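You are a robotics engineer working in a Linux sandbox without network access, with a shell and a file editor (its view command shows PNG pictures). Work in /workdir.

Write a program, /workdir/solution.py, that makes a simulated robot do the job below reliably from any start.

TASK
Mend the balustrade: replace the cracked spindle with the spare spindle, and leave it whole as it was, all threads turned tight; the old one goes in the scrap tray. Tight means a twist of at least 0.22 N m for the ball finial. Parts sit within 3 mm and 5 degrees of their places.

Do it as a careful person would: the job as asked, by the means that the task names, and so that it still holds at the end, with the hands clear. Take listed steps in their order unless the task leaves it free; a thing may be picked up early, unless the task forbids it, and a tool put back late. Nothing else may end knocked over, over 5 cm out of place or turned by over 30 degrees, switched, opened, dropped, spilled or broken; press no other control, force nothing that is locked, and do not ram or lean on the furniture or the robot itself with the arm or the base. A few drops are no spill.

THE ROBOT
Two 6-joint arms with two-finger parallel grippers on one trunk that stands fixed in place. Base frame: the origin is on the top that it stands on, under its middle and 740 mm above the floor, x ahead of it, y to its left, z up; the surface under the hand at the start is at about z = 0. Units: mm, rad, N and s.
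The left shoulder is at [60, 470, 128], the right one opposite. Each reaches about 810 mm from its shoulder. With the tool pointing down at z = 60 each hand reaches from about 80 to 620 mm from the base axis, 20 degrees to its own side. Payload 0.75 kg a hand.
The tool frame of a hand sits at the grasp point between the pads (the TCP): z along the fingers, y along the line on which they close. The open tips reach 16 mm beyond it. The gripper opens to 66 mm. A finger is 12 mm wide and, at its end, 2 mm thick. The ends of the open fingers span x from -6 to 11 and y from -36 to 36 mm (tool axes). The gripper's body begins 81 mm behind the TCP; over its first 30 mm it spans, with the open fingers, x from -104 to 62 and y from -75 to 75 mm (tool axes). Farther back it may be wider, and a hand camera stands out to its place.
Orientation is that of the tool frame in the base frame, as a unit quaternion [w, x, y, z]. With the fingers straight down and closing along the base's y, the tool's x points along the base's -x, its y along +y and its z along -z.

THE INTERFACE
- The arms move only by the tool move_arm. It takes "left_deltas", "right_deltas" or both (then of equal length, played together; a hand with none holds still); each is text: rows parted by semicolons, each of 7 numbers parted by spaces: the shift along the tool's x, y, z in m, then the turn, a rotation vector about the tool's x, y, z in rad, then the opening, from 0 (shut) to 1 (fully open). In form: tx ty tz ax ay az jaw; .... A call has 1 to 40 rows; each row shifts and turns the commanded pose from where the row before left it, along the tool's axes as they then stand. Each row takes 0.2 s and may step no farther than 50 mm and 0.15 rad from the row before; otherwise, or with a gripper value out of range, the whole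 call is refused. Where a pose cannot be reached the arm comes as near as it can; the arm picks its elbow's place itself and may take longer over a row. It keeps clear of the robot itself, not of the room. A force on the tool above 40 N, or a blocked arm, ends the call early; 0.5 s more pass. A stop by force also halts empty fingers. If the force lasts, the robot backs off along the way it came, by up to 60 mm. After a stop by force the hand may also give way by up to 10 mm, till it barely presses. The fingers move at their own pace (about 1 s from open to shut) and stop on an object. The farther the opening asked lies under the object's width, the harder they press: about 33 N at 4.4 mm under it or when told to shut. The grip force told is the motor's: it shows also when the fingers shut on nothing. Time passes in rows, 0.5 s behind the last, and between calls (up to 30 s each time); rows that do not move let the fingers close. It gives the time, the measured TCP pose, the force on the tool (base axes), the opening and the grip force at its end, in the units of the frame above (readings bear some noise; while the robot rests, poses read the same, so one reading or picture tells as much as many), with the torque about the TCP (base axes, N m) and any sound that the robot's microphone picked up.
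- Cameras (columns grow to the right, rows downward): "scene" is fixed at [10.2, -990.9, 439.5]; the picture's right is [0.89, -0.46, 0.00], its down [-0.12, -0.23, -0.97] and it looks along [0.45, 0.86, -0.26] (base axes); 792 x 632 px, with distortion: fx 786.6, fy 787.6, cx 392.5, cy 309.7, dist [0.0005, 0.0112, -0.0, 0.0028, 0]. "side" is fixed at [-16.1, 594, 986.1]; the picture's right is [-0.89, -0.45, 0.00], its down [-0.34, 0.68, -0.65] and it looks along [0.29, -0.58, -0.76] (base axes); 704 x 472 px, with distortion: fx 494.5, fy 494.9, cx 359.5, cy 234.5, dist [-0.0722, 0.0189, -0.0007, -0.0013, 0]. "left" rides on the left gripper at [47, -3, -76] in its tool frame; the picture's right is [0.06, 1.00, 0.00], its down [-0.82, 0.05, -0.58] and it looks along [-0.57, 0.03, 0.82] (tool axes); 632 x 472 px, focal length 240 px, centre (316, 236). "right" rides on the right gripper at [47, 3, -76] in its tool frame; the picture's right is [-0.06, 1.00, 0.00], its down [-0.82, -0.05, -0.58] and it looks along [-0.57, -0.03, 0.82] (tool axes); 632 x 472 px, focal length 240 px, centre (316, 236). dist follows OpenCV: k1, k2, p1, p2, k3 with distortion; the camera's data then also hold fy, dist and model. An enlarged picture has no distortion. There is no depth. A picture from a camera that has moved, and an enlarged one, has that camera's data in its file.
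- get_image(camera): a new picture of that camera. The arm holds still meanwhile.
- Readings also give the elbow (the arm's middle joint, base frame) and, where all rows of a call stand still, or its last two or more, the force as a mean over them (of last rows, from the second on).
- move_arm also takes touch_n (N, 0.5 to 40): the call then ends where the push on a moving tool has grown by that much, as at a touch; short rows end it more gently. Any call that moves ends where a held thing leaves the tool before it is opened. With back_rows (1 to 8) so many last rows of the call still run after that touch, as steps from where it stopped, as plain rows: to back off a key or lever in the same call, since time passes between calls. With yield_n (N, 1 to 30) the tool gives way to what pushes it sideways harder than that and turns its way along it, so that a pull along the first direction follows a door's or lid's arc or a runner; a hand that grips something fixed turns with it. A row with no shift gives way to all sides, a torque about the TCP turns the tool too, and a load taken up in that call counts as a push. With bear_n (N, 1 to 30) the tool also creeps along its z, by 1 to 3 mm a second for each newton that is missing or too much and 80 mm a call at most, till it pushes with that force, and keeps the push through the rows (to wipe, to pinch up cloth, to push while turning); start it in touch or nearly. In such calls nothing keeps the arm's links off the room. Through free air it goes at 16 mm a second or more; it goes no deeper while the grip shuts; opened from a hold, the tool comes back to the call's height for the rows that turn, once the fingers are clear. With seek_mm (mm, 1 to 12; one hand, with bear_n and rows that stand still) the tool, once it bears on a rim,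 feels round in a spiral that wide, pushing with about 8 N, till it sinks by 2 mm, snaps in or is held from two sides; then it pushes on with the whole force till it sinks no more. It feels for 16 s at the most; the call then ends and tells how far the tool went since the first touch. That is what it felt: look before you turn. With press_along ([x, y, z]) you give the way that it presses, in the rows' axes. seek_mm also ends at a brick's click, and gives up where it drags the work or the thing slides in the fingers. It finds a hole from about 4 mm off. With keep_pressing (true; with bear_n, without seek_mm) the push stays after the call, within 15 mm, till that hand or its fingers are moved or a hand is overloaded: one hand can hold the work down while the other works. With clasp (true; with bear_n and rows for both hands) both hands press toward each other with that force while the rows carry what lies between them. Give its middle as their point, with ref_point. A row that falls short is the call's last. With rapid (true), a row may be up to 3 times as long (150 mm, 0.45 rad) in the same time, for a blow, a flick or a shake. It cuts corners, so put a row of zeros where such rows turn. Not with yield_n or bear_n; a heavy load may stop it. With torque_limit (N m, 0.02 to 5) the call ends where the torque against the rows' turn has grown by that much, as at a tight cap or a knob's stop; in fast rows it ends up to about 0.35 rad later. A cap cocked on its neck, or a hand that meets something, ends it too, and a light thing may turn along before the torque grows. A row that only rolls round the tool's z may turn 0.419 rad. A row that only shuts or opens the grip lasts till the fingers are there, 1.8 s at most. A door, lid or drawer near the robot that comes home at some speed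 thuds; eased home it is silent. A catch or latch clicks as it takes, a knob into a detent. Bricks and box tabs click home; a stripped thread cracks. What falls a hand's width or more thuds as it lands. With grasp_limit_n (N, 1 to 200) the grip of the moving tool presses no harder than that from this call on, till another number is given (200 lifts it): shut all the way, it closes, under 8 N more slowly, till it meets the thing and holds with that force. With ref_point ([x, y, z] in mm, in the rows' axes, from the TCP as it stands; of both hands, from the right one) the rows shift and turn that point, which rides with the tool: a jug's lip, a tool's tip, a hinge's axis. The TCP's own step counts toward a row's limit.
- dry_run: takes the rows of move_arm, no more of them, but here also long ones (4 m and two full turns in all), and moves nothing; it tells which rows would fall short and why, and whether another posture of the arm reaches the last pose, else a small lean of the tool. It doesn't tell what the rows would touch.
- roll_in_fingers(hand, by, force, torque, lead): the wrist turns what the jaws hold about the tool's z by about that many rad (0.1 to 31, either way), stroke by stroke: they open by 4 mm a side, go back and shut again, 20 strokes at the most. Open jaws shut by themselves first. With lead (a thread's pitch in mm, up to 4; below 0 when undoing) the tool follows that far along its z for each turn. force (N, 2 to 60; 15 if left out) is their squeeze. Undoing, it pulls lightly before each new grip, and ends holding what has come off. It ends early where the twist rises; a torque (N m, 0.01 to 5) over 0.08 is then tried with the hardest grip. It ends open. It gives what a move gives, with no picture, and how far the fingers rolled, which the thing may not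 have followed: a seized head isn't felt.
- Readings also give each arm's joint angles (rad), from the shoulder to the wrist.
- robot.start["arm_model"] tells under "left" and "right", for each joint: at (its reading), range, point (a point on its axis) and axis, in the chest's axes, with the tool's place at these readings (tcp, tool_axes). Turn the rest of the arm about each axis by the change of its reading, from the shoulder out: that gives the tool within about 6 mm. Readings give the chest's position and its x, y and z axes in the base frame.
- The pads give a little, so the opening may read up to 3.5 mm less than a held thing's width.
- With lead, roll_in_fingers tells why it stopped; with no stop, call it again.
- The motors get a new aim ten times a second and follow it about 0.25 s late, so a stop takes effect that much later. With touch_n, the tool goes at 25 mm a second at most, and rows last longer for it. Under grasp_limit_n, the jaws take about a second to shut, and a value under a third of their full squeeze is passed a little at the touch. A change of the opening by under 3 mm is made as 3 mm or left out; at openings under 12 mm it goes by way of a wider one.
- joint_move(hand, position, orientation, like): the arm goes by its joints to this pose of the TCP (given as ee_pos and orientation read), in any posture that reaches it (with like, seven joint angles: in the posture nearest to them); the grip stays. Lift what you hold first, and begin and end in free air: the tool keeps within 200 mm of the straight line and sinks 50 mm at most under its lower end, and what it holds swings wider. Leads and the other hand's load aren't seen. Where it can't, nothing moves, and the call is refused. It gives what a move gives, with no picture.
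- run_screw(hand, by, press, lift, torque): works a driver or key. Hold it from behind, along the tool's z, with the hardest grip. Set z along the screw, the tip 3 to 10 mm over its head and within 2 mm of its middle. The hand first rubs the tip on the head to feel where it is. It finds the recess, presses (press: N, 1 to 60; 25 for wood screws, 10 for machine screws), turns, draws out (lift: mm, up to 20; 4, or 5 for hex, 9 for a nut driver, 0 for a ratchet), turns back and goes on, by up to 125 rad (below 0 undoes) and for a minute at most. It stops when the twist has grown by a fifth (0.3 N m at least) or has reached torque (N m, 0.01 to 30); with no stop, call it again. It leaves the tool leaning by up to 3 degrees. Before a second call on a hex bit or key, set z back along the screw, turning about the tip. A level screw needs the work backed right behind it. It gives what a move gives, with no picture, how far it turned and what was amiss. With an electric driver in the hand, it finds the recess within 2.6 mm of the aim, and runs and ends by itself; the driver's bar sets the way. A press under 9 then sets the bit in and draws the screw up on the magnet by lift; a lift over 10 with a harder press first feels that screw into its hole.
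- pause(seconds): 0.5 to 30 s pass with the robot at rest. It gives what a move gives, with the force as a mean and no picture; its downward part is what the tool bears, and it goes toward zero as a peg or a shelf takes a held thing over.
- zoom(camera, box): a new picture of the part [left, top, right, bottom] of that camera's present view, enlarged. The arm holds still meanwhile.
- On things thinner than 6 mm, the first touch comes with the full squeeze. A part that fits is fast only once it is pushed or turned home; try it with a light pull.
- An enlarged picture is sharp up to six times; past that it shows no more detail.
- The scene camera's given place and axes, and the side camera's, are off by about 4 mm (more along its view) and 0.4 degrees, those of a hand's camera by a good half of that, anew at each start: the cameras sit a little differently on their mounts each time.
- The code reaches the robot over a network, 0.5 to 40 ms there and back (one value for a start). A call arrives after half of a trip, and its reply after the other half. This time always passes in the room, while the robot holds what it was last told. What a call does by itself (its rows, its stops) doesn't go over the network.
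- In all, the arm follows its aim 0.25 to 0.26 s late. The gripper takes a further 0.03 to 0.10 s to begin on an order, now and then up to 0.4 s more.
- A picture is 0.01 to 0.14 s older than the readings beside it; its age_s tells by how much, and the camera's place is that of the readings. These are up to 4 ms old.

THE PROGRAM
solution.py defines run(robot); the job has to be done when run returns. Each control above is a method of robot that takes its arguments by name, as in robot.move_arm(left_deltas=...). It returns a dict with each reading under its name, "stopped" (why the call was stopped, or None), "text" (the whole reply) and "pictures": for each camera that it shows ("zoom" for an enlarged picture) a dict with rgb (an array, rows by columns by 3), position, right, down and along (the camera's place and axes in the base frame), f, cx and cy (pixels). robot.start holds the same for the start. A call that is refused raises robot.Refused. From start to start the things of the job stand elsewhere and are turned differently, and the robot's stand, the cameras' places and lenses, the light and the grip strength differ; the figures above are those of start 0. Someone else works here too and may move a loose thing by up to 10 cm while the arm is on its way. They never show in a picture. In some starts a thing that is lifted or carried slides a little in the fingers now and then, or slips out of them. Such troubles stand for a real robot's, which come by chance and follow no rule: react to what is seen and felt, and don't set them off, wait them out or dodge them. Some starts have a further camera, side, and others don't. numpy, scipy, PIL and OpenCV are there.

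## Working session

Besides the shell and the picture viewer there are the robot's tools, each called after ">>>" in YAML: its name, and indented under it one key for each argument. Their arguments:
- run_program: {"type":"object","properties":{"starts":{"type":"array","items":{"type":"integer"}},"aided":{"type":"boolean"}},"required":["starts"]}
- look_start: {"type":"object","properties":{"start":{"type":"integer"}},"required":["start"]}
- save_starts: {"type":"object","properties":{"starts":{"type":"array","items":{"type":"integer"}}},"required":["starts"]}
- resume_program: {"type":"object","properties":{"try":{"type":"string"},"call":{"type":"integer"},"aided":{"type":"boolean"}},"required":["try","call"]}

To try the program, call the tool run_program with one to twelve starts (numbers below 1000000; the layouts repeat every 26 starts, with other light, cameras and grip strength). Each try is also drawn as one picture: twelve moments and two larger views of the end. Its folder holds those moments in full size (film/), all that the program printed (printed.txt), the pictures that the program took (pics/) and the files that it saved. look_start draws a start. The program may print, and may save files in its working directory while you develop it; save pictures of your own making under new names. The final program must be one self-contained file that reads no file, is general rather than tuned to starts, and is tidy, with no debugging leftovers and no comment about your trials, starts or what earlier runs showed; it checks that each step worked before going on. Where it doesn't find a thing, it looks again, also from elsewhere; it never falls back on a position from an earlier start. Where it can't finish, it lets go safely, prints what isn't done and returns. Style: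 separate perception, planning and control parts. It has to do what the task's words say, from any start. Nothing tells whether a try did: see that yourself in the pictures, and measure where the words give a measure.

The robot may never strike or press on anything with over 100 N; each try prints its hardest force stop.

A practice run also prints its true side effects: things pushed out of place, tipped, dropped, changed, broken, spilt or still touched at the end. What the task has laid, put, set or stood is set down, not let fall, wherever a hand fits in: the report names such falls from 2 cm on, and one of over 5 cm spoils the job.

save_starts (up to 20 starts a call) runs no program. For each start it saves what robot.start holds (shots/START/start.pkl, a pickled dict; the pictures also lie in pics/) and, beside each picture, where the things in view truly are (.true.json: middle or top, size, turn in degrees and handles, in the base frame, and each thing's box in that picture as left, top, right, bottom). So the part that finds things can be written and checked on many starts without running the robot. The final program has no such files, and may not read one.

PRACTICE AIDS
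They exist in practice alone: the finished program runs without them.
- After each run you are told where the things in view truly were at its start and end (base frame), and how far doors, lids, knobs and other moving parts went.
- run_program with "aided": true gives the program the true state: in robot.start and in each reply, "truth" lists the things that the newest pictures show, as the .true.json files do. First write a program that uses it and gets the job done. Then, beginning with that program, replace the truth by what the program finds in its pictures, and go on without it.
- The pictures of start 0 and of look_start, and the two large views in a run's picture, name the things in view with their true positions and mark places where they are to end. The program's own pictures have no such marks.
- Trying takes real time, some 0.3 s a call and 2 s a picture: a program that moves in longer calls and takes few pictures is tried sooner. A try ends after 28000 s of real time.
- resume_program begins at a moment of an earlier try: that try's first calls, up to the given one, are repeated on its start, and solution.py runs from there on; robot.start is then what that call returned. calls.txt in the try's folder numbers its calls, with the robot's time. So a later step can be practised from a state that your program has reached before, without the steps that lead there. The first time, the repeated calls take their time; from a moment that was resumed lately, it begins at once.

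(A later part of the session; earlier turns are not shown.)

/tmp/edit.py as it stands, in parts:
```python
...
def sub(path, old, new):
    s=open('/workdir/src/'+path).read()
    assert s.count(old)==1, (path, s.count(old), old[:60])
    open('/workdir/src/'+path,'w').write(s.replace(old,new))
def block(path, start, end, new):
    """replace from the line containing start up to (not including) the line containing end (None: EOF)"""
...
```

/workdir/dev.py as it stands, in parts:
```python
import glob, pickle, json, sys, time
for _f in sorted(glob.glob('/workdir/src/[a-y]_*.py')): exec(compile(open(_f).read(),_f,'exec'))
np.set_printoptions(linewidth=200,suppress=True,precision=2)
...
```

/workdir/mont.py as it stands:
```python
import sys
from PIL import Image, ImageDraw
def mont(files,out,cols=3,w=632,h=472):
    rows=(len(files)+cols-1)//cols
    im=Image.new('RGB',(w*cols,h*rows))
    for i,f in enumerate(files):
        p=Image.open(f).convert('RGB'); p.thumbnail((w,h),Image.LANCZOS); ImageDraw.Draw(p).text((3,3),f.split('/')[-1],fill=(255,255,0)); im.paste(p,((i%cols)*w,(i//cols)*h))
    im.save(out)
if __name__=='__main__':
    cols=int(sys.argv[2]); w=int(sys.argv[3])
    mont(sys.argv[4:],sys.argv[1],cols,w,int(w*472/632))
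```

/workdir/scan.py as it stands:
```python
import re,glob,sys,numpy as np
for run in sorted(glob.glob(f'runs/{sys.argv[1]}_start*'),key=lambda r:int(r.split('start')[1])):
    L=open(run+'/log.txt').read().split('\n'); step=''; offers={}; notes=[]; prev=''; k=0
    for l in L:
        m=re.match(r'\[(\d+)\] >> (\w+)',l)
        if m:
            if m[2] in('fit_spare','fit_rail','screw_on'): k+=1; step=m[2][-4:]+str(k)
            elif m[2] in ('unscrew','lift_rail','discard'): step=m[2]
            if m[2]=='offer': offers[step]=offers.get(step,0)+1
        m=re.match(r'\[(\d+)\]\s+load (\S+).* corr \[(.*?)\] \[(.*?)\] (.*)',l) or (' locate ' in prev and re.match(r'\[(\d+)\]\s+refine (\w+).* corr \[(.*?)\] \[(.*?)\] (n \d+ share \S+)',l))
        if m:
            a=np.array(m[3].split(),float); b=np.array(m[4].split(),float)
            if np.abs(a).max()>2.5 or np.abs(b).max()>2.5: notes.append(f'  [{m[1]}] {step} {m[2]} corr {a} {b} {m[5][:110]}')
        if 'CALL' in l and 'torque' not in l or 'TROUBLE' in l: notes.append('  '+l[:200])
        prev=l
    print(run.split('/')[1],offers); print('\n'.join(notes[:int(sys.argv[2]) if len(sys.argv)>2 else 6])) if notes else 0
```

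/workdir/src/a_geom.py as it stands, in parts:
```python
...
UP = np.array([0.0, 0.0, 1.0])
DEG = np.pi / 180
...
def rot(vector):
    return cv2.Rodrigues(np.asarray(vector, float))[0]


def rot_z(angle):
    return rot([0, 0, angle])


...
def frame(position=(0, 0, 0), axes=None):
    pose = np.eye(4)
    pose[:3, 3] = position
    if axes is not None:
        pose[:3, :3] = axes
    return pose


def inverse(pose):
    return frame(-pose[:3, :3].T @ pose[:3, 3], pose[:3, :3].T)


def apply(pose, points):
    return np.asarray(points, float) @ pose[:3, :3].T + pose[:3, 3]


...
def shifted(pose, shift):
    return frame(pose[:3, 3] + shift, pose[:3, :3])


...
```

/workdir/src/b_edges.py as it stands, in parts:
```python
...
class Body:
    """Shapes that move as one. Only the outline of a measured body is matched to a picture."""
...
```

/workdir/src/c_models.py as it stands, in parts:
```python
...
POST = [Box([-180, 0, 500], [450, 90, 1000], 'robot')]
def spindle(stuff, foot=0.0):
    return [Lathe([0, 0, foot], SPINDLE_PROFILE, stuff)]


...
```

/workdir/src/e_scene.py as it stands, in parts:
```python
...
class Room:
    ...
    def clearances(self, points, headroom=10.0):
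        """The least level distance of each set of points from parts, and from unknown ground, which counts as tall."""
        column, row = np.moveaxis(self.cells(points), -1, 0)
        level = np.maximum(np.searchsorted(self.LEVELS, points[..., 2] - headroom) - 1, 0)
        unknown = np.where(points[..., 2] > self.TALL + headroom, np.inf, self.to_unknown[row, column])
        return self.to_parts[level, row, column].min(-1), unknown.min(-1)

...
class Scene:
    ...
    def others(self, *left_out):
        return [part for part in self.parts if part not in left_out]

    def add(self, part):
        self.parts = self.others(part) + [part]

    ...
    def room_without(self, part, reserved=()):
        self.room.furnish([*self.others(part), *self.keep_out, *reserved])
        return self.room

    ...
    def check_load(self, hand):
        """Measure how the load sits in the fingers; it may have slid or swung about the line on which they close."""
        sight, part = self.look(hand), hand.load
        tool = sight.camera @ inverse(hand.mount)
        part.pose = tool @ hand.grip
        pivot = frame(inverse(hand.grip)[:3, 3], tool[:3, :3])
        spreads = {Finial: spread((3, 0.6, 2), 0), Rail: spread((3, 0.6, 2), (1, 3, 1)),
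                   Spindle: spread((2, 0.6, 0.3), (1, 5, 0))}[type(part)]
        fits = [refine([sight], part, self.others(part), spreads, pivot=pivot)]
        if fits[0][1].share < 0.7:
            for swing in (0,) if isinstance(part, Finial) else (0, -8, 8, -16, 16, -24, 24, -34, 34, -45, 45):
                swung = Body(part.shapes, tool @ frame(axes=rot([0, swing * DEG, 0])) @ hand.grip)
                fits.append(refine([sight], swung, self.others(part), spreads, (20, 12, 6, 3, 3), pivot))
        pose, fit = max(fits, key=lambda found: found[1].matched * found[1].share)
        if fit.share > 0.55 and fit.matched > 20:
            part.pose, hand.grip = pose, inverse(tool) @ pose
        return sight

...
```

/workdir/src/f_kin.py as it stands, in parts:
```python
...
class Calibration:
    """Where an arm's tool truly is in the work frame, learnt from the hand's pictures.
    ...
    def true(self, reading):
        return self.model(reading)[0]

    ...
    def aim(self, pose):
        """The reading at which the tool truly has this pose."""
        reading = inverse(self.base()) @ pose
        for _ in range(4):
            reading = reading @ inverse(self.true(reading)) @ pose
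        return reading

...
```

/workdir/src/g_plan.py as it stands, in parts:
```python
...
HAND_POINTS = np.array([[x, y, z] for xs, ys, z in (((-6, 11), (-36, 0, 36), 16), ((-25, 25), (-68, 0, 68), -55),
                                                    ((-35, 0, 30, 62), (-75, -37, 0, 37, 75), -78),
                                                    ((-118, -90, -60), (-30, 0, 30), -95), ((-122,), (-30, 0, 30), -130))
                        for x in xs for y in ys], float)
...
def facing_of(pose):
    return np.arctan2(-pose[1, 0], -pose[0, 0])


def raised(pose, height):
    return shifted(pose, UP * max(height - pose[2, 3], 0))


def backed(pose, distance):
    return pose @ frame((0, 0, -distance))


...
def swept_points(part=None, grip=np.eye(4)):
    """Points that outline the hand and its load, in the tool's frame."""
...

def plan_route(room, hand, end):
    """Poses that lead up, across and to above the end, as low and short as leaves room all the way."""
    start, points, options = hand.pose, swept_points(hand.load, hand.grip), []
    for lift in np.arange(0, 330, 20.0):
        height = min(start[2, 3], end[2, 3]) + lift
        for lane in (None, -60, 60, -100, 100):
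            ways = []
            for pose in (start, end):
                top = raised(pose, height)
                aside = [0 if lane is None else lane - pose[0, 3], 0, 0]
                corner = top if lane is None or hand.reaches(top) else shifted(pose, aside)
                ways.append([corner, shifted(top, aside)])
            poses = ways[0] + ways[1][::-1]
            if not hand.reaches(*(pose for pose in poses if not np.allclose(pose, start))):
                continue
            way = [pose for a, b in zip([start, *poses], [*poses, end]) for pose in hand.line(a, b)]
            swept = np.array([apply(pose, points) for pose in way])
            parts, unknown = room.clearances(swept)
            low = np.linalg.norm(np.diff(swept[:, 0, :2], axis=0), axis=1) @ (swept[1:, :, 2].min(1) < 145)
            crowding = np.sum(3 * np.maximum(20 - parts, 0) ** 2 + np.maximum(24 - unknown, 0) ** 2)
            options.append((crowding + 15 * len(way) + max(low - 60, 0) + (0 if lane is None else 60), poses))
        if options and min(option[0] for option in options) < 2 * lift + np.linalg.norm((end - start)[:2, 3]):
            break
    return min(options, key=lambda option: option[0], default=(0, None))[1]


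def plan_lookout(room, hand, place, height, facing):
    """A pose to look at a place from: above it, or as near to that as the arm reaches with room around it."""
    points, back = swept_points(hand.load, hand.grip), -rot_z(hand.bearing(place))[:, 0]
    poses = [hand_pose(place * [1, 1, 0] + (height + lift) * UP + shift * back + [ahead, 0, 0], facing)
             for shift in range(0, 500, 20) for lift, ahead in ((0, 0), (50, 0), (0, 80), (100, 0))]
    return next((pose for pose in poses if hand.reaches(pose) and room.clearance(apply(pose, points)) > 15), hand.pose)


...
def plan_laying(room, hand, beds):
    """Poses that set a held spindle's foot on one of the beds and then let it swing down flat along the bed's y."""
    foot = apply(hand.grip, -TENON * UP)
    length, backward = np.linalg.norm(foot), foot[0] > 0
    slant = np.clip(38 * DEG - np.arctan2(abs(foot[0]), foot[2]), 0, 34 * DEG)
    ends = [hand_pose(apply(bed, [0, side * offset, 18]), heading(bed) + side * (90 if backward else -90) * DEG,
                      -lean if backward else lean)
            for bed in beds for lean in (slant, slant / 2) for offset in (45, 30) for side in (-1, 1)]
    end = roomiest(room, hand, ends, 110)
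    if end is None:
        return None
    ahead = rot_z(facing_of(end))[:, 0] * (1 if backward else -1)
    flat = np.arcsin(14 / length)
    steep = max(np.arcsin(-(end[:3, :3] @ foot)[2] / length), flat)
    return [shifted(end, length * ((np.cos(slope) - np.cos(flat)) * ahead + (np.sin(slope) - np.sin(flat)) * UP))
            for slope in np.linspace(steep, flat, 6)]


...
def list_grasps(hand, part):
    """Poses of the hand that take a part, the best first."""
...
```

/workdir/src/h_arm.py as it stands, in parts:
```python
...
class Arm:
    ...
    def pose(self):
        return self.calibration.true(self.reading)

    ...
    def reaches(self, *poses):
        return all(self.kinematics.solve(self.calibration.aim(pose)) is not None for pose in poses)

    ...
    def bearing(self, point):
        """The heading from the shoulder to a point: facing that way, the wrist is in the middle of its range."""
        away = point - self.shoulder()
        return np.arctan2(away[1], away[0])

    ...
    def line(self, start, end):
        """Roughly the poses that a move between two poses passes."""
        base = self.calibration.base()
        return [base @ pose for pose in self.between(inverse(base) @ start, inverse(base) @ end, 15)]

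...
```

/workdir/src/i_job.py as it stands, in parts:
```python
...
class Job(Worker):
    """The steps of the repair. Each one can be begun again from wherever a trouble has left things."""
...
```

View /workdir/runs/013_start39/film.png

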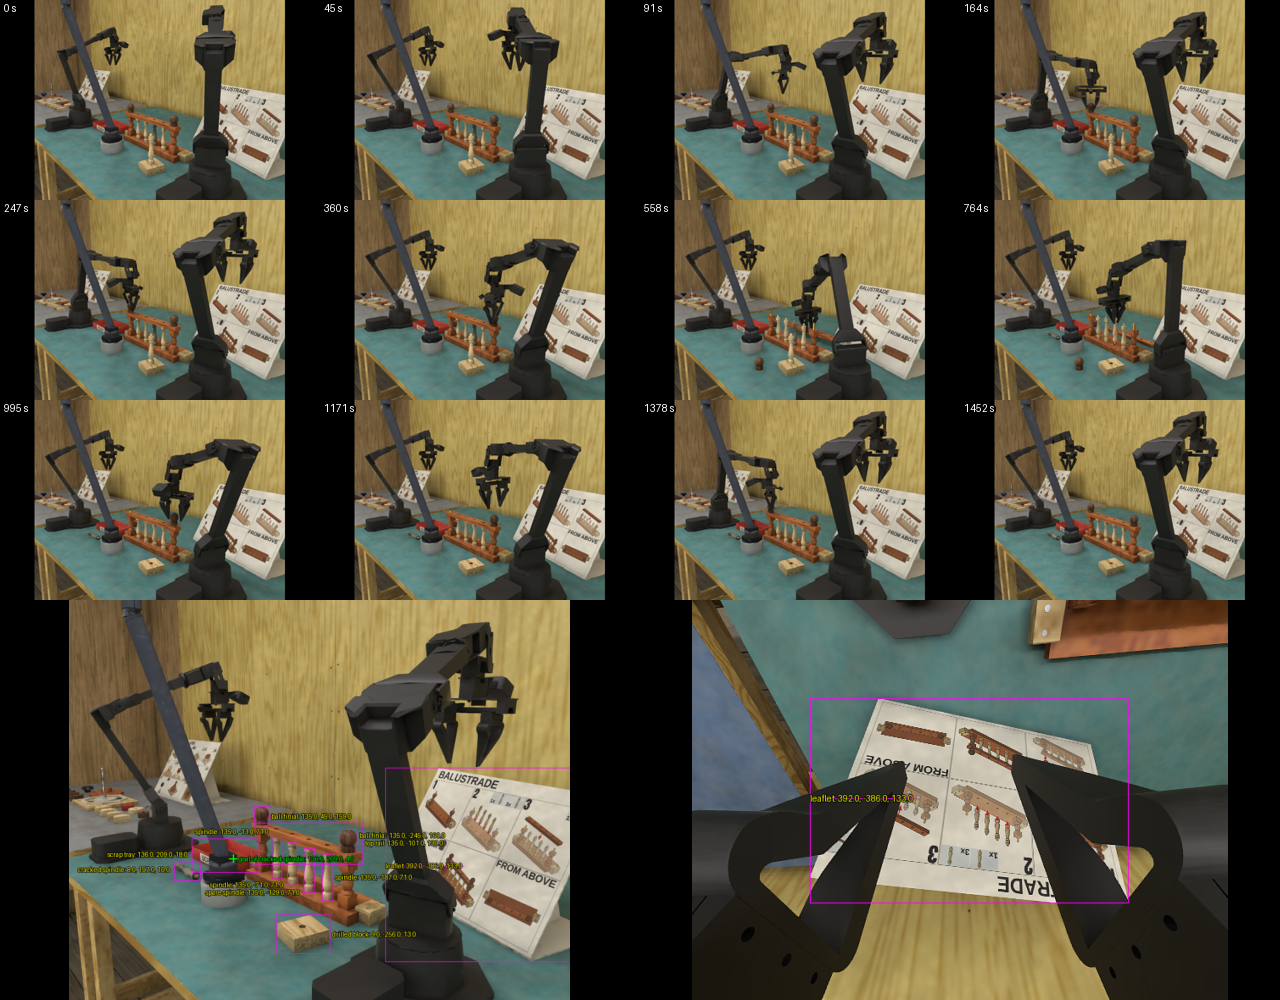

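```bash
cd /workdir && sed -n '174,236p' runs/013_start39/log.txt | grep -v -E "refine|search" | cut -c1-330; echo; sed -n '401,430p;455,500p' runs/013_start39/log.txt | grep -v -E "search|locate" | cut -c1-250
```

```text
[294] >> discard
[294] >> pick_up cracked spindle
[294] >> reach_for cracked spindle
[294]   route right [-17  -1 260] [ 106 -322  329] -> [ 105.7 -322.   329. ] face -0.2 tilt 0.1 room 30 77
[297]   route left [104 522 334] [ 60 522 334] [ 60 -16 177] [ -2 -16 177] -> [ -1.7 -15.5 156.8] face -82.8 tilt 18.0 room 0 63
[303]   locate [ -3.7 -15.3 157.4] face -83.0 tilt 17.8 corr [-0.3  0.2 -0.9] [0.  0.1 0. ] n 165 share 0.96
[309]   took cracked spindle gap 17.2 grip [30.9 -0.3 94.2] rv[-109.7 -123.6   17.5] [0.7 1.  1.5 0.6 1.5 0.8]
[316]   locate [ -0.4 -29.2 155.1] face -83.4 tilt 18.1 corr [-0.1  0.  -0.9] [ 0.1  0.1 -0. ] n 118 share 0.99
[316]   load cracked [  0.1 -29.9  56. ] rv[-0.2 -0.3 -0.1] corr [-0.8  0.4  0.2] [-0.3 -0.4 -0. ] mid [ -0.2 -29.8 105. ] cracked spindle [  0. -29. 106.] yaw -91.0 tilt 0
[316] >> find tray
[316]   route left [  0 -29 156] [  1 345 215] -> [  0.8 344.7 215. ] face -71.6 tilt 0.0 room 0 75
[318]   locate [ -1.2 346.1 213.3] face -71.7 tilt 1.4 corr [-0.2 -0.1  0.1] [-0.   0.  -0.1] n 30 share 0.68
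[318]   load cracked [-10.7 372.6 118.3] rv[16.2  4.1 11.5] corr [0. 0. 0.] [ 0. -0.  0.] mid [ -5.9 359.3 165.2] cracked spindle [  8. 316. 183.] yaw -102.0 tilt 58
[318]   spot tray True [  1.3 345.7   0. ] rv[0.  0.  0.4] tilt 0 mid [  1.3 345.7  16.5] scrap tray [  0. 345.  18.] yaw -90.0 tilt 0
[318] >> lay left
[318]   route left [ -1 346 213] [  1 343 150] -> [  1.3 342.9 110.3] face -89.6 tilt 20.3 room 20 63
[327]   CALL move_arm {'grasp_limit_n': 10} | stops so far: 1, the hardest at 42 N stopped in row 2 (left hand): the force on the tool passed its limit at 42 N (the readings are from after the stop); the commanded pose is now the measured one | F [-0.3, 0.6, -1.4] M [-0.04, 0.0, 0.01] gap 17.6 10.4
[327] TROUBLE in lay the left arm was stopped: stopped in row 2 (left hand): the force on the tool passed its limit at 42 N (the readings are from after the stop); the commanded pose is now the measured one
[327] TROUBLE in discard the left arm was stopped: stopped in row 2 (left hand): the force on the tool passed its limit at 42 N (the readings are from after the stop); the commanded pose is now the measured one
[327] >> recover 
[328] >> discard
[328] >> pick_up cracked spindle
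[328] >> find tray
[328]   route left [  3 308 148] [  1 346 215] -> [  1.3 345.7 215. ] face -71.4 tilt 0.0 room 0 76
[331]   locate [  0.8 345.5 216. ] face -71.7 tilt 0.5 corr [-0.2 -0.6  0.8] [-0.2  0.  -0.1] n 19 share 0.43
[331]   load cracked [ -8.3 374.3 120.7] rv[17.3  3.8 11.5] corr [0. 0. 0.] [ 0. -0.  0.] mid [ -3.7 360.2 167.4] cracked spindle [ 13. 312. 212.] yaw 179.0 tilt 95
[331]   spot tray True [  2.2 309.    0. ] rv[0.  0.  0.2] tilt 0 mid [  2.2 309.   16.5] scrap tray [  1. 309.  18.] yaw -90.0 tilt 0
[331] >> lay left
[331]   route left [  1 346 215] [  2 306 150] -> [  2.2 306.2 110.3] face -89.8 tilt 20.3 room 25 52
[337]   CALL move_arm {'grasp_limit_n': 10} | stops so far: 2, the hardest at 49 N stopped in row 4 (left hand): the force on the tool passed its limit at 49 N (the readings are from after the stop); the commanded pose is now the measured one | F [0.0, 0.2, 0.7] M [-0.12, 0.03, -0.01] gap 17.6 11.2

[454] >> find rail
[454]   route right [-10 -30 204] [ 60 -30 204] [ 60  42 230] [154  42 230] -> [153.8  42.4 230. ] face -0.5 tilt 0.0 room 33 76
[459]   refine wood [153.6  41.4  -0.7] rv[ 0.   0.  -0.3] corr [-0.2 -1.  -0.7] [ 0.   0.  -0.3] n 259 share 1.00 | mid [153.6  41.4   7.3] top rail [153.  41.   8.] yaw -90.0 tilt 0
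[459]   refine wood [153.9  22.6  -1.7] rv[ 0.   0.  -0.3] corr [ 0.1  5.3 -1.7] [ 0.   0.  -0.3] n 171 share 0.66 | mid [153.9  22.6   6.3] top rail [153.  41.   8.] yaw -90.0 tilt 0
[459]   refine wood [154.1  69.6  -1.6] rv[ 0.   0.  -0.3] corr [ 0.3  2.  -1.6] [ 0.   0.  -0.3] n 165 share 0.63 | mid [154.1  69.6   6.4] top rail [153.  41.   8.] yaw -90.0 tilt 0
[459]   spot rail True [153.6  41.4   0. ] rv[ 0.   0.  -0.3] tilt 0 mid [153.6  41.4   8. ] top rail [153.  41.   8.] yaw -90.0 tilt 0
[459] >> reach_for rail
[460]   route right [155  43 230] [154  41  60] -> [153.6  41.4  59.5] face 89.7 tilt 0.0 room 62 29
[462]   refine wood [153.6  42.8  -0.1] rv[ 0.   0.  -0.4] corr [ 0.   1.4 -0.1] [ 0.   0.  -0.1] n 389 share 1.00 | mid [153.6  42.8   7.9] top rail [153.  41.   8.] yaw -90.0 tilt 0
[462]   confirm rail True [153.6  42.8   0. ] rv[ 0.   0.  -0.4] tilt 0 mid [153.6  42.8   8. ] top rail [153.  41.   8.] yaw -90.0 tilt 0
[468]   took rail gap 31.2 grip [-1.1 -0.2 18.3] rv[-126.7  127.5    0.4] [0.9 1.  1.7 1.1 1.6 0.6]
[473]   CALL move_arm {'grasp_limit_n': 200} | stops so far: 5, the hardest at 56 N stopped in row 2 (right hand): the held thing left the tool; the commanded pose is now the measured one | F [-0.1, 0.3, -1.0] M [0.01, 0.01, 0.02] gap 0.0 24.0
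[473] TROUBLE in pick_up the rail slipped out of the fingers
[473] TROUBLE in fit_rail the rail slipped out of the fingers
[473] >> recover 
[475] >> fit_rail
[475] >> pick_up rail
[475] >> find rail
[475]   route right [153  42  88] [154  43 230] -> [154.2  43.4 230. ] face -0.5 tilt 0.0 room 70 28
[478]   refine wood [  0.   0. 122.] rv[0. 0. 0.] corr [0. 0. 0.] [0. 0. 0.] n 0 share 0.00 | mid [  0.   0. 130.] spare spindle [  0. -29.  71.] yaw -113.0 tilt 0
[478]   refine wood [  0.   0. 134.] rv[0. 0. 0.] corr [0. 0. 0.] [0. 0. 0.] n 0 share 0.00 | mid [  0.   0. 142.] spare spindle [  0. -29.  71.] yaw -113.0 tilt 0
[478]   refine wood [  0.   0. 146.] rv[0. 0. 0.] corr [0. 0. 0.] [0. 0. 0.] n 0 share 0.00 | mid [  0.   0. 154.] spare spindle [  0. -29.  71.] yaw -113.0 tilt 0
[478]   spot_seated rail False [154.2  43.4  21.5] rv[ 0.1 -0.1 -0.5] tilt 0 mid [154.2  43.4  29.5] top rail [165.  42.   8.] yaw -89.0 tilt 0
[478]   refine wood [165.9  42.2   2.3] rv[ 1.  -3.5  0.9] corr [  3.3  -1.2 -19.7] [ 1.  -3.5  0.9] n 243 share 0.92 | mid [165.4  42.1  10.3] top rail [165.  42.   8.] yaw -89.0 tilt 0
[504]     mv [  0.7   0.  147.3] rv[-0.1  0.2 -0.1] F [1.1, 1.3, -0.6] want z 147.5
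[505]     mv [ -0.2   0.  145.5] rv[-0.1  0.2 -0.1] F [0.5, 1.1, 0.7] want z 145.5
[506]     mv [ -0.6   0.1 142.9] rv[-0.   0.1  0.1] F [0.2, 1.3, 0.3] want z 143.5
[507]     mv [ -0.4   0.  141. ] rv[0.1 0.1 0.1] F [0.2, 0.8, -0.3] want z 141.5
[508]   refine wood [ -0.5  -0.  141.1] rv[0.2 0.5 0.1] corr [-0.1 -0.   0.1] [ 0.1  0.4 -0. ] n 244 share 0.89 | mid [ -0.4  -0.1 149.1] top rail [ -1.  -1. 150.] yaw -90.0 tilt 0
[508]   load rail [ -0.5  -0.  141.1] rv[0.2 0.5 0.1] corr [ 0.   0.1 -0.1] [-0.4 -0.1  0. ] mid [ -0.4  -0.1 149.1] top rail [ -1.  -1. 150.] yaw -90.0 tilt 0
[509]     mv [ -0.5   0.  139.1] rv[0.3 0.6 0.1] F [-0.7, 0.7, 0.3] want z 139.6
[510]     mv [ -0.5   0.1 137. ] rv[0.3 0.6 0.2] F [-0.3, 0.5, -0.1] want z 137.6
[511]     mv [ -0.4   0.1 135.4] rv[0.3 0.6 0.2] F [0.3, 0.8, 0.5] want z 135.6
[512]     mv [ -0.6   0.3 133.5] rv[0.3 0.6 0.2] F [-0.9, -0.5, 2.3] want z 133.6
[513]     mv [ -0.2   0.3 132.5] rv[0.4 0.5 0.1] F [0.2, 0.5, 3.7] want z 131.6
[514]     mv [ -0.5   0.3 131.4] rv[0.5 0.6 0.1] F [-0.8, -0.2, 3.8] want z 129.6
[515]     mv [ -0.5   0.5 130.9] rv[0.5 0.5 0.1] F [-0.2, -0.2, 9.8] want z 127.6
[516]     mv [ -0.4   0.5 130.9] rv[0.7 0.5 0.1] F [-1.0, -0.6, 12.0] want z 125.6
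[518] >> inspect rail
[518]   route right [  0   1 190] [ 45   0 235] -> [ 45.   0. 235.] face -0.0 tilt 0.0 room 22 99
[521]   refine wood [ -0.7  -0.1 130. ] rv[ 2.4 -0.6  0.1] corr [-0.7 -0.1  8. ] [ 2.4 -0.6  0.1] n 171 share 0.87 | mid [ -0.8  -0.5 138. ] top rail [  0.  -1. 139.] yaw -90.0 tilt 7
[521]   refine wood [ -0.7  -0.1 130. ] rv[ 2.5 -0.6  0.1] corr [-0.7 -0.1 -4. ] [ 2.5 -0.6  0.1] n 170 share 0.86 | mid [ -0.8  -0.5 137.9] top rail [  0.  -1. 139.] yaw -90.0 tilt 7
[521]   refine wood [ -0.7  -0.1 130. ] rv[ 2.5 -0.6  0.1] corr [ -0.7  -0.1 -16. ] [ 2.5 -0.6  0.1] n 170 share 0.86 | mid [ -0.8  -0.5 138. ] top rail [  0.  -1. 139.] yaw -90.0 tilt 7
[521]   spot_seated rail True [ -0.7  -0.1 130. ] rv[ 2.4 -0.6  0.1] tilt 3 mid [ -0.8  -0.5 138. ] top rail [  0.  -1. 139.] yaw -90.0 tilt 7
[521]   route right [ 44   0 235] [ 25   0 235] -> [ 25.   0. 235.] face -0.0 tilt 0.0 room 50 99
[524]   refine wood [ -0.4  -0.  130. ] rv[ 2.4 -0.8  0.1] corr [-0.4 -0.   8. ] [ 2.4 -0.8  0.1] n 169 share 0.86 | mid [ -0.5  -0.4 138. ] top rail [  0.  -1. 139.] yaw -90.0 tilt 7
[524]   refine wood [ -0.4  -0.  130. ] rv[ 2.4 -0.8  0.1] corr [-0.4 -0.  -4. ] [ 2.4 -0.8  0.1] n 169 share 0.86 | mid [ -0.5  -0.4 138. ] top rail [  0.  -1. 139.] yaw -90.0 tilt 7
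[524]   refine wood [ -0.4  -0.  130.1] rv[ 2.4 -0.8  0.1] corr [ -0.4  -0.  -15.9] [ 2.4 -0.8  0.1] n 170 share 0.86 | mid [ -0.5  -0.4 138. ] top rail [  0.  -1. 139.] yaw -90.0 tilt 7
[524]   spot_seated rail True [ -0.4  -0.  130.1] rv[ 2.4 -0.8  0.1] tilt 3 mid [ -0.5  -0.4 138. ] top rail [  0.  -1. 139.] yaw -90.0 tilt 7
[524] TROUBLE in fit_rail the rail did not go home
[524] >> recover 
[526] >> fit_rail
[526] >> pick_up rail
[526] >> reach_for rail
[527]   route right [ 26  -2 233] [ -1  -3 229] -> [ -1.3  -2.6 189.5] face 90.1 tilt 2.6 room 21 99
[536]   took rail gap 31.2 grip [-0.1  0.2 19.1] rv[ 127.1 -127.3    0.2] [0.7 1.  1.5 0.8 1.4 0.9]
[544]   refine wood [ -0.3   0.7 171. ] rv[ 2.9 -0.6 -0.1] corr [0.1 0.9 1.1] [ 0.5  0.1 -0.1] n 290 share 0.81 | mid [ -0.4   0.3 179. ] top rail [  0.  -1. 180.] yaw -90.0 tilt 3
[544]   load rail [ -0.3   0.7 171. ] rv[ 2.9 -0.6 -0.1] corr [-1.  -0.1 -1.1] [-0.1 -0.5  0.1] mid [ -0.4   0.3 179. ] top rail [  0.  -1. 180.] yaw -90.0 tilt 3
[544]   route right [  0  -1 189] [  0  -1 184] -> [  0.   -0.9 184.1] face 90.0 tilt 0.6 room 22 99
[545] >> offer right
[547]   refine wood [  0.5   0.1 162.6] rv[ 0.3  0.1 -0. ] corr [-0.  -0.1  0.1] [0.  0.2 0. ] n 239 share 0.80 | mid [  0.5   0.1 170.6] top rail [  0.  -1. 171.] yaw -90.0 tilt 0
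[547]   load rail [  0.5   0.1 162.6] rv[ 0.3  0.1 -0. ] corr [ 0.1  0.  -0.1] [-0.2 -0.  -0. ] mid [  0.5   0.1 170.6] top rail [  0.  -1. 171.] yaw -90.0 tilt 0
[548]     mv [  0.9  -0.7 157. ] rv[-0.1  0.1 -0.1] F [-0.3, 0.1, -0.1] want z 157.0
[549]     mv [ -0.3   0.3 153.6] rv[ 0.   0.  -0.2] F [0.2, 0.1, 0.0] want z 153.0
```

```bash
cd /workdir && sed -i "s/('fit_spare','fit_rail','screw_on')/('fit_spare','fit_rail','fit_finial')/; s/('unscrew','lift_rail','discard')/('take_off','discard')/" scan.py && grep -n -E "TROUBLE|CALL" runs/013_start35/log.txt runs/013_start34/log.txt | grep -v "torque grew" | cut -c1-330; tail -1 runs/013_start35/log.txt | cut -c1-100; ls runs/013_start39/ | tr '\n' ' ' | cut -c1-1500
```

```text
runs/013_start35/log.txt:187:[312]   CALL move_arm {'grasp_limit_n': 10} | stops so far: 1, the hardest at 54 N stopped in row 4 (left hand): the force on the tool passed its limit at 54 N (the readings are from after the stop); the commanded pose is now the measured one | F [1.0, -0.9, -0.9] M [0.0, 0.04, -0.02] gap 17.2 11.7
runs/013_start35/log.txt:188:[312] TROUBLE in lay the left arm was stopped: stopped in row 4 (left hand): the force on the tool passed its limit at 54 N (the readings are from after the stop); the commanded pose is now the measured one
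runs/013_start35/log.txt:189:[312] TROUBLE in discard the left arm was stopped: stopped in row 4 (left hand): the force on the tool passed its limit at 54 N (the readings are from after the stop); the commanded pose is now the measured one
[690] END /workdir/runs/013_start35 spindle [ 0. 87. 71.] yaw -90.0 tilt 0; spindle [ 0. 29. 71.] ya
calls.txt end.jpg film film.png log.txt m244.png m297.png m316.png m328.png m368.png o031_look.jpg o034_look.jpg o040_look.jpg o043_fit_pale.jpg o043_fit_red.jpg o043_look.jpg o049_look.jpg o127_fit_dark.jpg o127_look.jpg o131_fit_dark.jpg o131_look.jpg o135_fit_dark.jpg o135_look.jpg o152_look.jpg o229_fit_dark.jpg o229_look.jpg o231_fit_dark.jpg o231_look.jpg o234_fit_dark.jpg o234_look.jpg o251_look.jpg o265_fit_wood.jpg o265_look.jpg o269_fit_wood.jpg o269_look.jpg o272_fit_wood.jpg o272_look.jpg o287_look.jpg o290_look.jpg o294_look.jpg o303_look.jpg o316_fit_grey.jpg o316_look.jpg o318_fit_grey.jpg o318_fit_red.jpg o318_look.jpg o331_fit_grey.jpg o331_fit_red.jpg o331_look.jpg o341_fit_grey.jpg o341_fit_red.jpg o341_look.jpg o351_fit_grey.jpg o351_fit_red.jpg o351_look.jpg o361_fit_grey.jpg o361_fit_red.jpg o361_look.jpg o387_fit_pale.jpg o387_look.jpg o391_fit_pale.jpg o391_look.jpg o404_fit_pale.jpg o404_look.jpg o412_fit_pale.jpg o412_look.jpg o423_fit_pale.jpg o423_look.jpg o433_fit_pale.jpg o433_look.jpg o454_fit_pale.jpg o454_look.jpg o459_fit_wood.jpg o459_look.jpg o462_fit_wood.jpg o462_look.jpg o478_fit_wood.jpg o478_look.jpg o481_fit_wood.jpg o481_look.jpg o495_fit_wood.jpg o495_look.jpg o499_fit_wood.jpg o499_look.jpg o508_fit_wood.jpg o508_look.jpg o521_fit_wood.jpg o521_look.jpg o524_fit_wood.jpg o524_look.jpg o530_look.jpg o544_fit_wood.jpg o544_look.jpg o547_fit_wood.jpg o547_look.jpg o556_fit_wood.jpg o556_look.jpg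 o573_fit_wood.jpg o573_look.jpg o579_fi
```

```bash
cd /workdir && sed -n '160,215p' runs/013_start35/log.txt | grep -v -E "refine|search" | cut -c1-250; R=runs/013_start39; python3 mont.py pics/a.png 3 520 $R/m297.png $R/m316.png $R/o318_fit_grey.jpg $R/o331_fit_grey.jpg $R/o521_fit_wood.jpg $R/o508_fit_wood.jpg
```

```text
[276]   route left [-42 471 330] [-60  60 220] -> [-59.7  60.  220. ] face -70.6 tilt 0.0 room 90 96
[280]   locate [-59.9  58.3 222.6] face -70.8 tilt 0.8 corr [-0.4 -0.   0.7] [ 0.  -0.1 -0.2] n 179 share 0.98
[280]   greyness -1.81
[280]   greyness 1.51
[280]   greyness -1.72
[280]   greyness -1.57
[280] >> discard
[280] >> pick_up cracked spindle
[280] >> reach_for cracked spindle
[281]   route left [-60  59 222] [-60 -19 178] [ -4 -19 178] -> [ -4.  -19.1 157.7] face -68.0 tilt 14.0 room 5 99
[285]   locate [ -2.9 -21.7 158.2] face -68.1 tilt 14.1 corr [ 0.8 -0.1 -0.1] [ 0.1 -0.1  0. ] n 137 share 1.00
[291]   took cracked spindle gap 16.7 grip [22.6 -1.2 91.5] rv[ -93.8 -139.1   11.6] [1.2 0.9 0.8 1.4 0.7 0.6]
[298]   locate [  1.6 -28.2 150.6] face -68.1 tilt 14.3 corr [ 0.4 -0.  -0.2] [ 0.  -0.1  0. ] n 125 share 0.99
[298]   load cracked [  1.4 -29.3  56.4] rv[-0.3  0.2 -0.2] corr [-0.3  0.1 -0. ] [ 0.6 -0.1 -0. ] mid [  1.6 -29.  105.4] cracked spindle [  1. -29. 106.] yaw -89.0 tilt 0
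[298] >> find tray
[298]   route left [-60 -28 151] [-60 -28 191] [-60 345 215] [  2 345 215] -> [  1.7 345.4 215. ] face -38.0 tilt 0.0 room 25 72
[303]   locate [  2.3 346.7 212.9] face -38.0 tilt 0.3 corr [-0.1 -0.   0. ] [-0.  0.  0.] n 35 share 1.00
[303]   load cracked [-16.3 359.7 121.5] rv[11.   9.4 29.7] corr [-0.  0. -0.] [ 0.  -0.1  0. ] mid [ -6.4 352.8 168.9] cracked spindle [ -7. 353. 169.] yaw -59.0 tilt 14
[303]   spot tray True [  1.2 345.4   0. ] rv[0.  0.  0.4] tilt 0 mid [  1.2 345.4  16.5] scrap tray [  0. 345.  18.] yaw -90.0 tilt 0
[303] >> lay left
[303]   route left [  2 347 213] [  1 341 146] -> [  1.2 340.7 106.4] face -89.6 tilt 24.3 room 25 99
[312]   CALL move_arm {'grasp_limit_n': 10} | stops so far: 1, the hardest at 54 N stopped in row 4 (left hand): the force on the tool passed its limit at 54 N (the readings are from after the stop); the commanded pose is now the measured one | F [1.
[312] TROUBLE in lay the left arm was stopped: stopped in row 4 (left hand): the force on the tool passed its limit at 54 N (the readings are from after the stop); the commanded pose is now the measured one
[312] TROUBLE in discard the left arm was stopped: stopped in row 4 (left hand): the force on the tool passed its limit at 54 N (the readings are from after the stop); the commanded pose is now the measured one
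[312] >> recover 
[313] >> discard
[313] >> pick_up cracked spindle
[313] >> find tray
[313]   route left [  6 308 132] [  1 345 215] -> [  1.2 345.4 215. ] face -38.1 tilt 0.0 room 0 99
[316]   locate [ -1.1 343.5 214.8] face -38.1 tilt 0.7 corr [-0.1  0.1 -0. ] [ 0.   0.  -0.1] n 37 share 0.93
[316]   load cracked [-59.8 389.3 163.2] rv[46.6 34.  28.6] corr [ 53.    1.1 -40.8] [-1.7 43.7 -0.7] mid [-27.5 363.8 189.9] cracked spindle [-27. 364. 188.] yaw -65.0 tilt 60
[316]   spot tray True [  0.5 345.4   0. ] rv[0.  0.  0.1] tilt 0 mid [  0.5 345.4  16.5] scrap tray [  0. 345.  18.] yaw -90.0 tilt 0
[316] >> lay left
[316]   route left [ -1 343 215] [  1 317 140] -> [  0.6 316.9  79.6] face -89.9 tilt 0.0 room 35 91
```

View /workdir/pics/a.png

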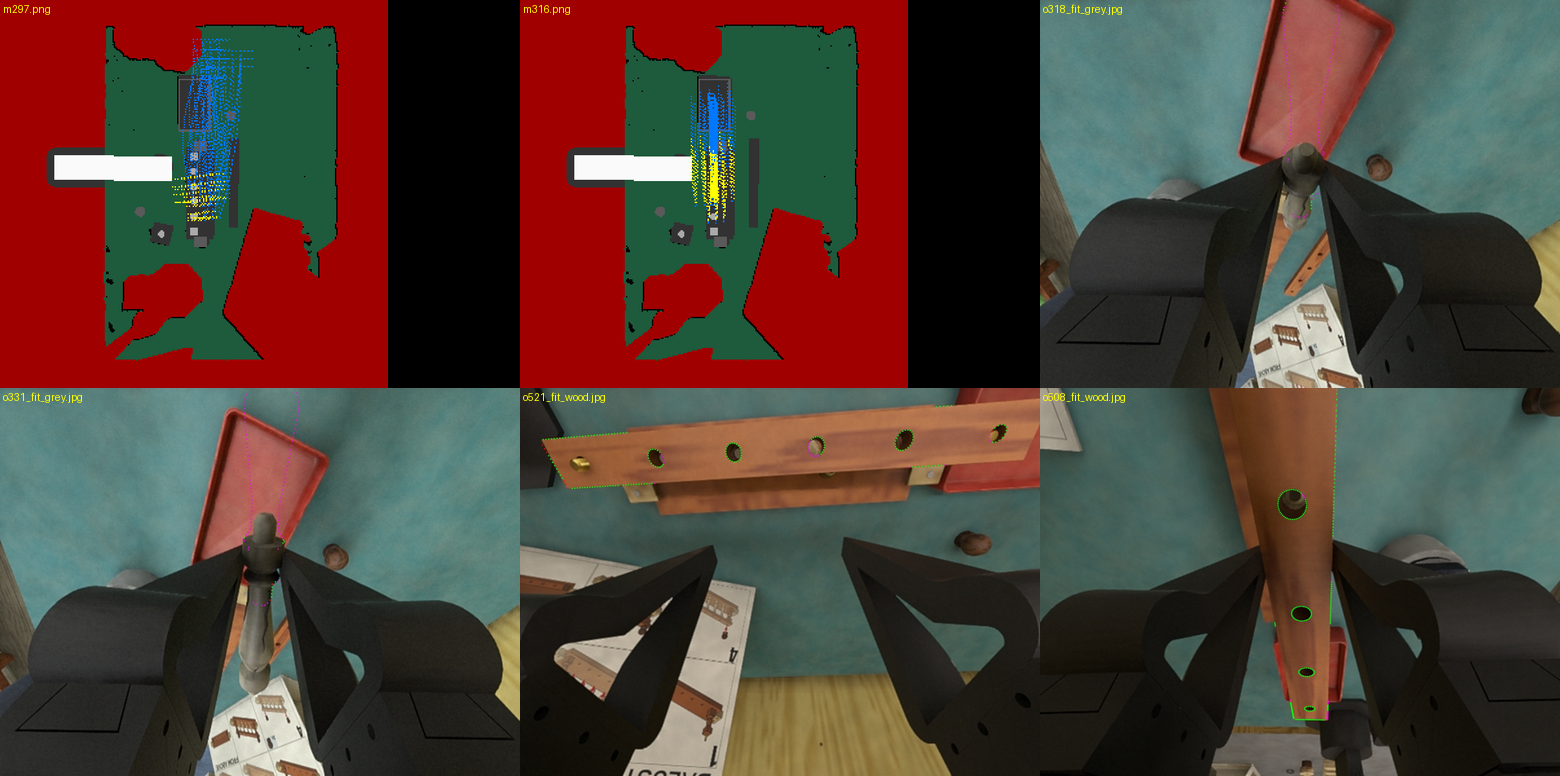

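```bash
cd /workdir && sed -n '305,314p' runs/013_start35/calls.txt | cut -c1-420; cat src/f_kin.py | head -75; ls runs/013_start35/film
```

```text
305 583.3 s move_arm
306 584.6 s move_arm
307 585.7 s move_arm
308 587.0 s move_arm
309 588.4 s move_arm
310 589.4 s move_arm
311 590.7 s move_arm
312 592.3 s move_arm
313 593.8 s move_arm
314 596.5 s move_arm


# ======================================================================================
# Planning: the arm's kinematics and its true pose
# ======================================================================================

class Kinematics:
    """One six-joint arm with a spherical wrist, built from the robot's own description of it."""
    JOINTS = [0, 1, 3, 4, 5, 6]

    def __init__(self, model, chest):
        self.limits = np.array(model['range'])[self.JOINTS]
        axes, points, pose = [], [], chest
        for joint in self.JOINTS:
            axis, point = unit(model['axis'][joint]), np.array(model['point'][joint])
            axes.append(pose[:3, :3] @ axis)
            points.append(apply(pose, point))
            back = rot(-axis * model['at'][joint])
            pose = pose @ frame(point - back @ point, back)
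        self.axes, self.points = np.array(axes), np.array(points)
        self.home = pose @ frame(model['tcp'], Rotation.from_matrix(np.array(model['tool_axes']).T).as_matrix())
        self.shoulder = self.points[1]

    def chain(self, angles):
        """The tool's pose, and each joint's axis and a point on it."""
        turn, shift, axes, points = np.eye(3), np.zeros(3), [], []
        for axis, point, angle in zip(self.axes, self.points, angles):
            axes.append(turn @ axis)
            points.append(turn @ point + shift)
            turn = turn @ rot(axis * angle)
            shift = points[-1] - turn @ point
        return frame(shift, turn) @ self.home, np.array(axes), np.array(points)

    def tool(self, angles):
        return self.chain(angles)[0]

    def jacobian(self, angles):
        pose, axes, points = self.chain(angles)
        return np.vstack([np.cross(axes, pose[:3, 3] - points).T, axes.T])

    def solve(self, pose, strict=True):
        """The elbow-up joint angles for a pose. If strict, None where the arm would be near its limits."""
        upper, fore = self.points[2] - self.shoulder, np.linalg.norm(self.points[4] - self.points[2])
        wrist = apply(pose @ inverse(self.home), self.points[4]) - self.shoulder
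        length, span = np.linalg.norm(upper), np.linalg.norm(wrist)
        if strict and not 150 < span < length + fore - 14:
            return None
        span = np.clip(span, 50, length + fore - 0.1)
        crook = np.arctan2(upper[0], upper[2])
        rise = np.arccos((span ** 2 + length ** 2 - fore ** 2) / (2 * span * length))
        bend = np.arccos((span ** 2 - length ** 2 - fore ** 2) / (2 * fore * length))
        first = [np.arctan2(wrist[1], wrist[0]) * np.sign(self.axes[0, 2]),
                 np.arctan2(np.hypot(*wrist[:2]), wrist[2]) - rise - crook, bend + crook]
        rest = self.tool([*first, 0, 0, 0])[:3, :3] @ self.home[:3, :3].T
        rest = rest.T @ pose[:3, :3] @ self.home[:3, :3].T
        roll, pitch = np.arctan2(rest[1, 2], rest[0, 2]), np.arccos(np.clip(rest[2, 2], -1, 1))
        spin = np.arctan2(rest[2, 1], -rest[2, 0])
        signs = np.sign(self.axes[3:] @ [0, 1, 1])
        options = [np.r_[first, signs * wrapped(np.array([roll + flip, side * pitch, spin + flip]))]
                   for flip, side in ((0, 1), (np.pi, -1))]
        best = min(options, key=lambda angles: abs(angles[3]))
        inside = np.all((best > self.limits[:, 0] + 0.06) & (best < self.limits[:, 1] - 0.06))
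        return best if inside or not strict else None


class Calibration:
    """Where an arm's tool truly is in the work frame, learnt from the hand's pictures.

    The unknowns are the robot's place in the work frame, the joints' offsets, their sag and the tool's seat."""
    SPREAD = np.r_[spread((60, 60, 3), (0.3, 0.3, 8)), 0.015, 0.02, 0.02, 0.04, 0.04, 0.04, 0.001, 0.003, 0.008,
                   spread(0.8, 0.3)]
    MISFIT = spread(0.4, 0.13)
    SAGGING, USUAL_SAG = [1, 2, 4], np.array([0.0, 0.004, -0.007])

    def __init__(self, kinematics, place):
00_0s.png
01_52s.png
02_84s.png
03_156s.png
04_228s.png
05_334s.png
06_413s.png
07_576s.png
08_790s.png
09_1042s.png
10_1162s.png
11_1245s.png
```

```bash
cd /workdir && cat > fake.py <<'EOF'
import glob, pickle
exec(''.join(open(f).read() for f in sorted(glob.glob('/workdir/src/[a-y]_*.py'))))
np.set_printoptions(linewidth=200, suppress=True, precision=1)
import json
class R:
    def __init__(s, k): s.start = pickle.load(open(f'/workdir/shots/{k}/start.pkl', 'rb'))
def truth(k):
    T = {}
    for f in glob.glob(f'/workdir/shots/{k}/**/*.true.json', recursive=True):
        j = json.load(open(f)); j = j if isinstance(j, list) else next(v for v in j.values() if isinstance(v, list))
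        for t in j:
            if 'centre' in t: T[t['name']] = t
    return T
def world(k):
    job = Job(R(k)); T = truth(k); B = np.array([*T['top rail']['centre'][:2], 0.])
    for h in job.hands: h.calibration = Calibration(h.kinematics, frame(-B))
    s = job.scene; s.keep_out = [Body(POST, frame(-B))]
    s.tray.pose = frame((0, 345, 0)); s.add(s.tray)
    P = s.room.spots + B; s.room.bare[:] = (P[..., 0] > -200) & (P[..., 0] < 700) & (abs(P[..., 1]) < 700)
    for y in (470, -470): s.room.bare &= np.hypot(P[..., 0] - 60, P[..., 1] - y) > 110
    return job, B, T
def put(hand, pose): hand.reading = hand.aimed = hand.calibration.aim(pose)
def hp(P): return '%s face %.0f tilt %.0f' % (P[:3, 3], facing_of(P) / DEG, np.arccos(min(1, -P[2, 2])) / DEG)
EOF
cat > t1.py <<'EOF'
exec(open('fake.py').read())
job, B, T = world(35); s = job.scene; h = job.hands[0]
s.parts = s.others(s.rail, *s.finials); c = s.spindles[1]
h.load, h.grip = c, frame([22.6, -1.2, 91.5], rot(np.array([-93.8, -139.1, 11.6]) * DEG))
room = s.room_without(c)
_r = roomiest
def roomiest(room, hand, poses, hover=40., points=HAND_POINTS):
    for p in poses: print(hp(p), hand.reaches(p), hand.reaches(backed(p, 40)), hand.reaches(shifted(p, hover * UP)), room.clearances(apply(p, points), 4))
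    return _r(room, hand, poses, hover, points)
for p in plan_laying(room, h, [shifted(s.tray.pose, 4 * UP)]): print(hp(p), apply(p, HAND_POINTS)[:, 1].min(), apply(p, HAND_POINTS)[:, 2].min())
print(h.kinematics.limits)
EOF
python3 t1.py
```

```text
[  0. 300.  22.] face -90 tilt 24 True True True (np.float32(0.0), np.float32(140.86047))
[  0. 390.  22.] face 90 tilt 24 True True True (np.float32(0.0), np.float32(54.922493))
[  0. 315.  22.] face -90 tilt 24 True True True (np.float32(0.0), np.float32(128.90698))
[  0. 375.  22.] face 90 tilt 24 True True True (np.float32(0.0), np.float32(61.922493))
[  0. 300.  22.] face -90 tilt 12 True True True (np.float32(0.0), np.float32(124.92248))
[  0. 390.  22.] face 90 tilt 12 True True True (np.float32(0.0), np.float32(59.922493))
[  0. 315.  22.] face -90 tilt 12 True True True (np.float32(0.0), np.float32(112.96898))
[  0. 375.  22.] face 90 tilt 12 True True True (np.float32(0.0), np.float32(67.95349))
[ -0.  340.3  92.5] face -90 tilt 24 175.8688686730566 75.45813100583459
[ -0.  328.   81.3] face -90 tilt 24 163.59009272914872 64.22473042649995
[ -0.  317.6  68.3] face -90 tilt 24 153.19685831661215 51.22710350068954
[ -0.  309.4  53.8] face -90 tilt 24 144.93938280130013 36.77816840600147
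[ -0.  303.4  38.3] face -90 tilt 24 139.0164651027816 21.225783598742392
[  0. 300.  22.] face -90 tilt 24 135.57069960562112 4.944373113312562
[[-3.1  3.1]
 [-1.8  1.2]
 [ 0.   3.1]
 [-3.1  3.1]
 [-1.8  2.2]
 [-3.1  3.1]]
```

```bash
cd /workdir && cat > e1.py <<'EOF'
exec(open('/workdir/edit.py').read())
block('src/g_plan.py', 'def plan_route(', 'def plan_lookout(', '''def drawn_in(hand, pose):
    """The pose, or one a little nearer to the shoulder that the hand reaches."""
    back = -rot_z(hand.bearing(pose[:3, 3]))[:, 0]
    return next(filter(hand.reaches, (shifted(pose, shift * back) for shift in (0, 12, 24, 36))), pose)


def way_out(hand, pose, height, lane):
    """Two poses that lead from a pose up to a height and, where one is given, aside to a lane along the rail."""
    top = raised(pose, height)
    if lane is None:
        return [top, top]
    aside = [lane - pose[0, 3], 0, 0]
    return [top if hand.reaches(top) else drawn_in(hand, shifted(pose, aside)), drawn_in(hand, shifted(top, aside))]


def route_cost(room, hand, poses):
    """What speaks against going through the poses: length, low stretches and crowding. Infinite for a collision."""
    way = [pose for start, end in zip(poses, poses[1:]) for pose in hand.line(start, end)]
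    swept = np.array([apply(pose, swept_points(hand.load, hand.grip)) for pose in way])
    parts, unknown = room.clearances(swept)
    track = np.array(way)[:, :2, 3]
    under_way = np.min([np.linalg.norm(track - pose[:2, 3], axis=1) for pose in (poses[0], poses[-1])], 0) > 30
    if np.any(parts[under_way] < 3):
        return np.inf
    low = np.linalg.norm(np.diff(track, axis=0), axis=1) @ (swept[1:, :, 2].min(1) < 145)
    crowding = np.sum(3 * np.maximum(20 - parts, 0) ** 2 + np.maximum(24 - unknown, 0) ** 2)
    return crowding + 15 * len(way) + max(low - 60, 0)


def plan_route(room, hand, end):
    """Poses that lead up, across and to above the end, as low and short as leaves room all the way."""
    start, least, best = hand.pose, np.inf, None
    for lift in np.arange(0, 330, 20.0):
        height = min(start[2, 3], end[2, 3]) + lift
        for lane in (None, -60, 60, -100, 100):
            poses = way_out(hand, start, height, lane) + way_out(hand, end, height, lane)[::-1]
            if hand.reaches(*(pose for pose in poses if not np.allclose(pose, start))):
                cost = route_cost(room, hand, [start, *poses, end]) + (0 if lane is None else 60)
                if cost < least:
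                    least, best = cost, poses
        if least < 2 * lift + np.linalg.norm((end - start)[:2, 3]):
            break
    return best


''')
sub('src/g_plan.py', "end = roomiest(room, hand, ends, 110)", "end = roomiest(room, hand, ends, 110, HAND_POINTS[HAND_POINTS[:, 2] < -70])")
sub('src/e_scene.py', "for swing in (0,) if isinstance(part, Finial) else (0, -8, 8, -16, 16, -24, 24, -34, 34, -45, 45):",
    "for swing in {Finial: [0], Rail: range(-40, 41, 8), Spindle: range(-104, 105, 8)}[type(part)]:")
EOF
python3 e1.py; cat edit.py; cat > t1.py <<'EOF'
exec(open('fake.py').read())
import time
for k in range(26):
    job, B, T = world(k); s = job.scene; h = job.hands[0]
    s.parts = s.others(s.rail, *s.finials); c = s.spindles[1]; c.shapes = spindle('grey')
    g = roomiest(s.room_without(c), h, list_grasps(h, c))
    if g is None: print(k, B, 'no grasp'); continue
    h.load, h.grip = c, inverse(g) @ c.pose; put(h, shifted(g, 36 * UP))
    room = s.room_without(c); t = time.time()
    end = plan_lookout(room, h, s.tray.place, 215, h.bearing(s.tray.place))
    r = plan_route(room, h, end)
    arc = plan_laying(room, h, [shifted(s.tray.pose, 4 * UP)])
    print(k, B[:2], hp(g), r and ' '.join(dict.fromkeys(str(P[:3, 3].round().astype(int)) for P in r)), r and '%.0f' % route_cost(room, h, [h.pose, *r, end]), hp(arc[-1]), '%.1f s' % (time.time() - t))
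EOF
python3 t1.py | awk '!seen[$2$3$4]++'
```

```text
import re,sys
def sub(path, old, new):
    s=open('/workdir/src/'+path).read()
    assert s.count(old)==1, (path, s.count(old), old[:60])
    open('/workdir/src/'+path,'w').write(s.replace(old,new))
def block(path, start, end, new):
    """replace from the line containing start up to (not including) the line containing end (None: EOF)"""
    s=open('/workdir/src/'+path).read()
    assert s.count(start)==1, (path, s.count(start), start)
    a=s.rfind('\n',0,s.index(start))+1
    if end is None: b=len(s)
    else:
        b=s.index(end,s.index(start)+len(start)); b=s.rfind('\n',0,b)+1
    open('/workdir/src/'+path,'w').write(s[:a]+new+s[b:])Traceback (most recent call last):
  File "/workdir/e1.py", line 2, in <module>
    block('src/g_plan.py', 'def plan_route(', 'def plan_lookout(', '''def drawn_in(hand, pose):
    ~~~~~^^^^^^^^^^^^^^^^^^^^^^^^^^^^^^^^^^^^^^^^^^^^^^^^^^^^^^^^^^^^^^^^^^^^^^^^^^^^^^^^^^^^^^
        """The pose, or one a little nearer to the shoulder that the hand reaches."""
        ^^^^^^^^^^^^^^^^^^^^^^^^^^^^^^^^^^^^^^^^^^^^^^^^^^^^^^^^^^^^^^^^^^^^^^^^^^^^^
    ...<42 lines>...
    
    
    ''')
    ^^^^
  File "<string>", line 8, in block
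FileNotFoundError: [Errno 2] No such file or directory: '/workdir/src/src/g_plan.py'
Traceback (most recent call last):
  File "/workdir/t1.py", line 13, in <module>
    print(k, B[:2], hp(g), r and ' '.join(dict.fromkeys(str(P[:3, 3].round().astype(int)) for P in r)), r and '%.0f' % route_cost(room, h, [h.pose, *r, end]), hp(arc[-1]), '%.1f s' % (time.time() - t))
                                                                                                                       ^^^^^^^^^^
NameError: name 'route_cost' is not defined
```

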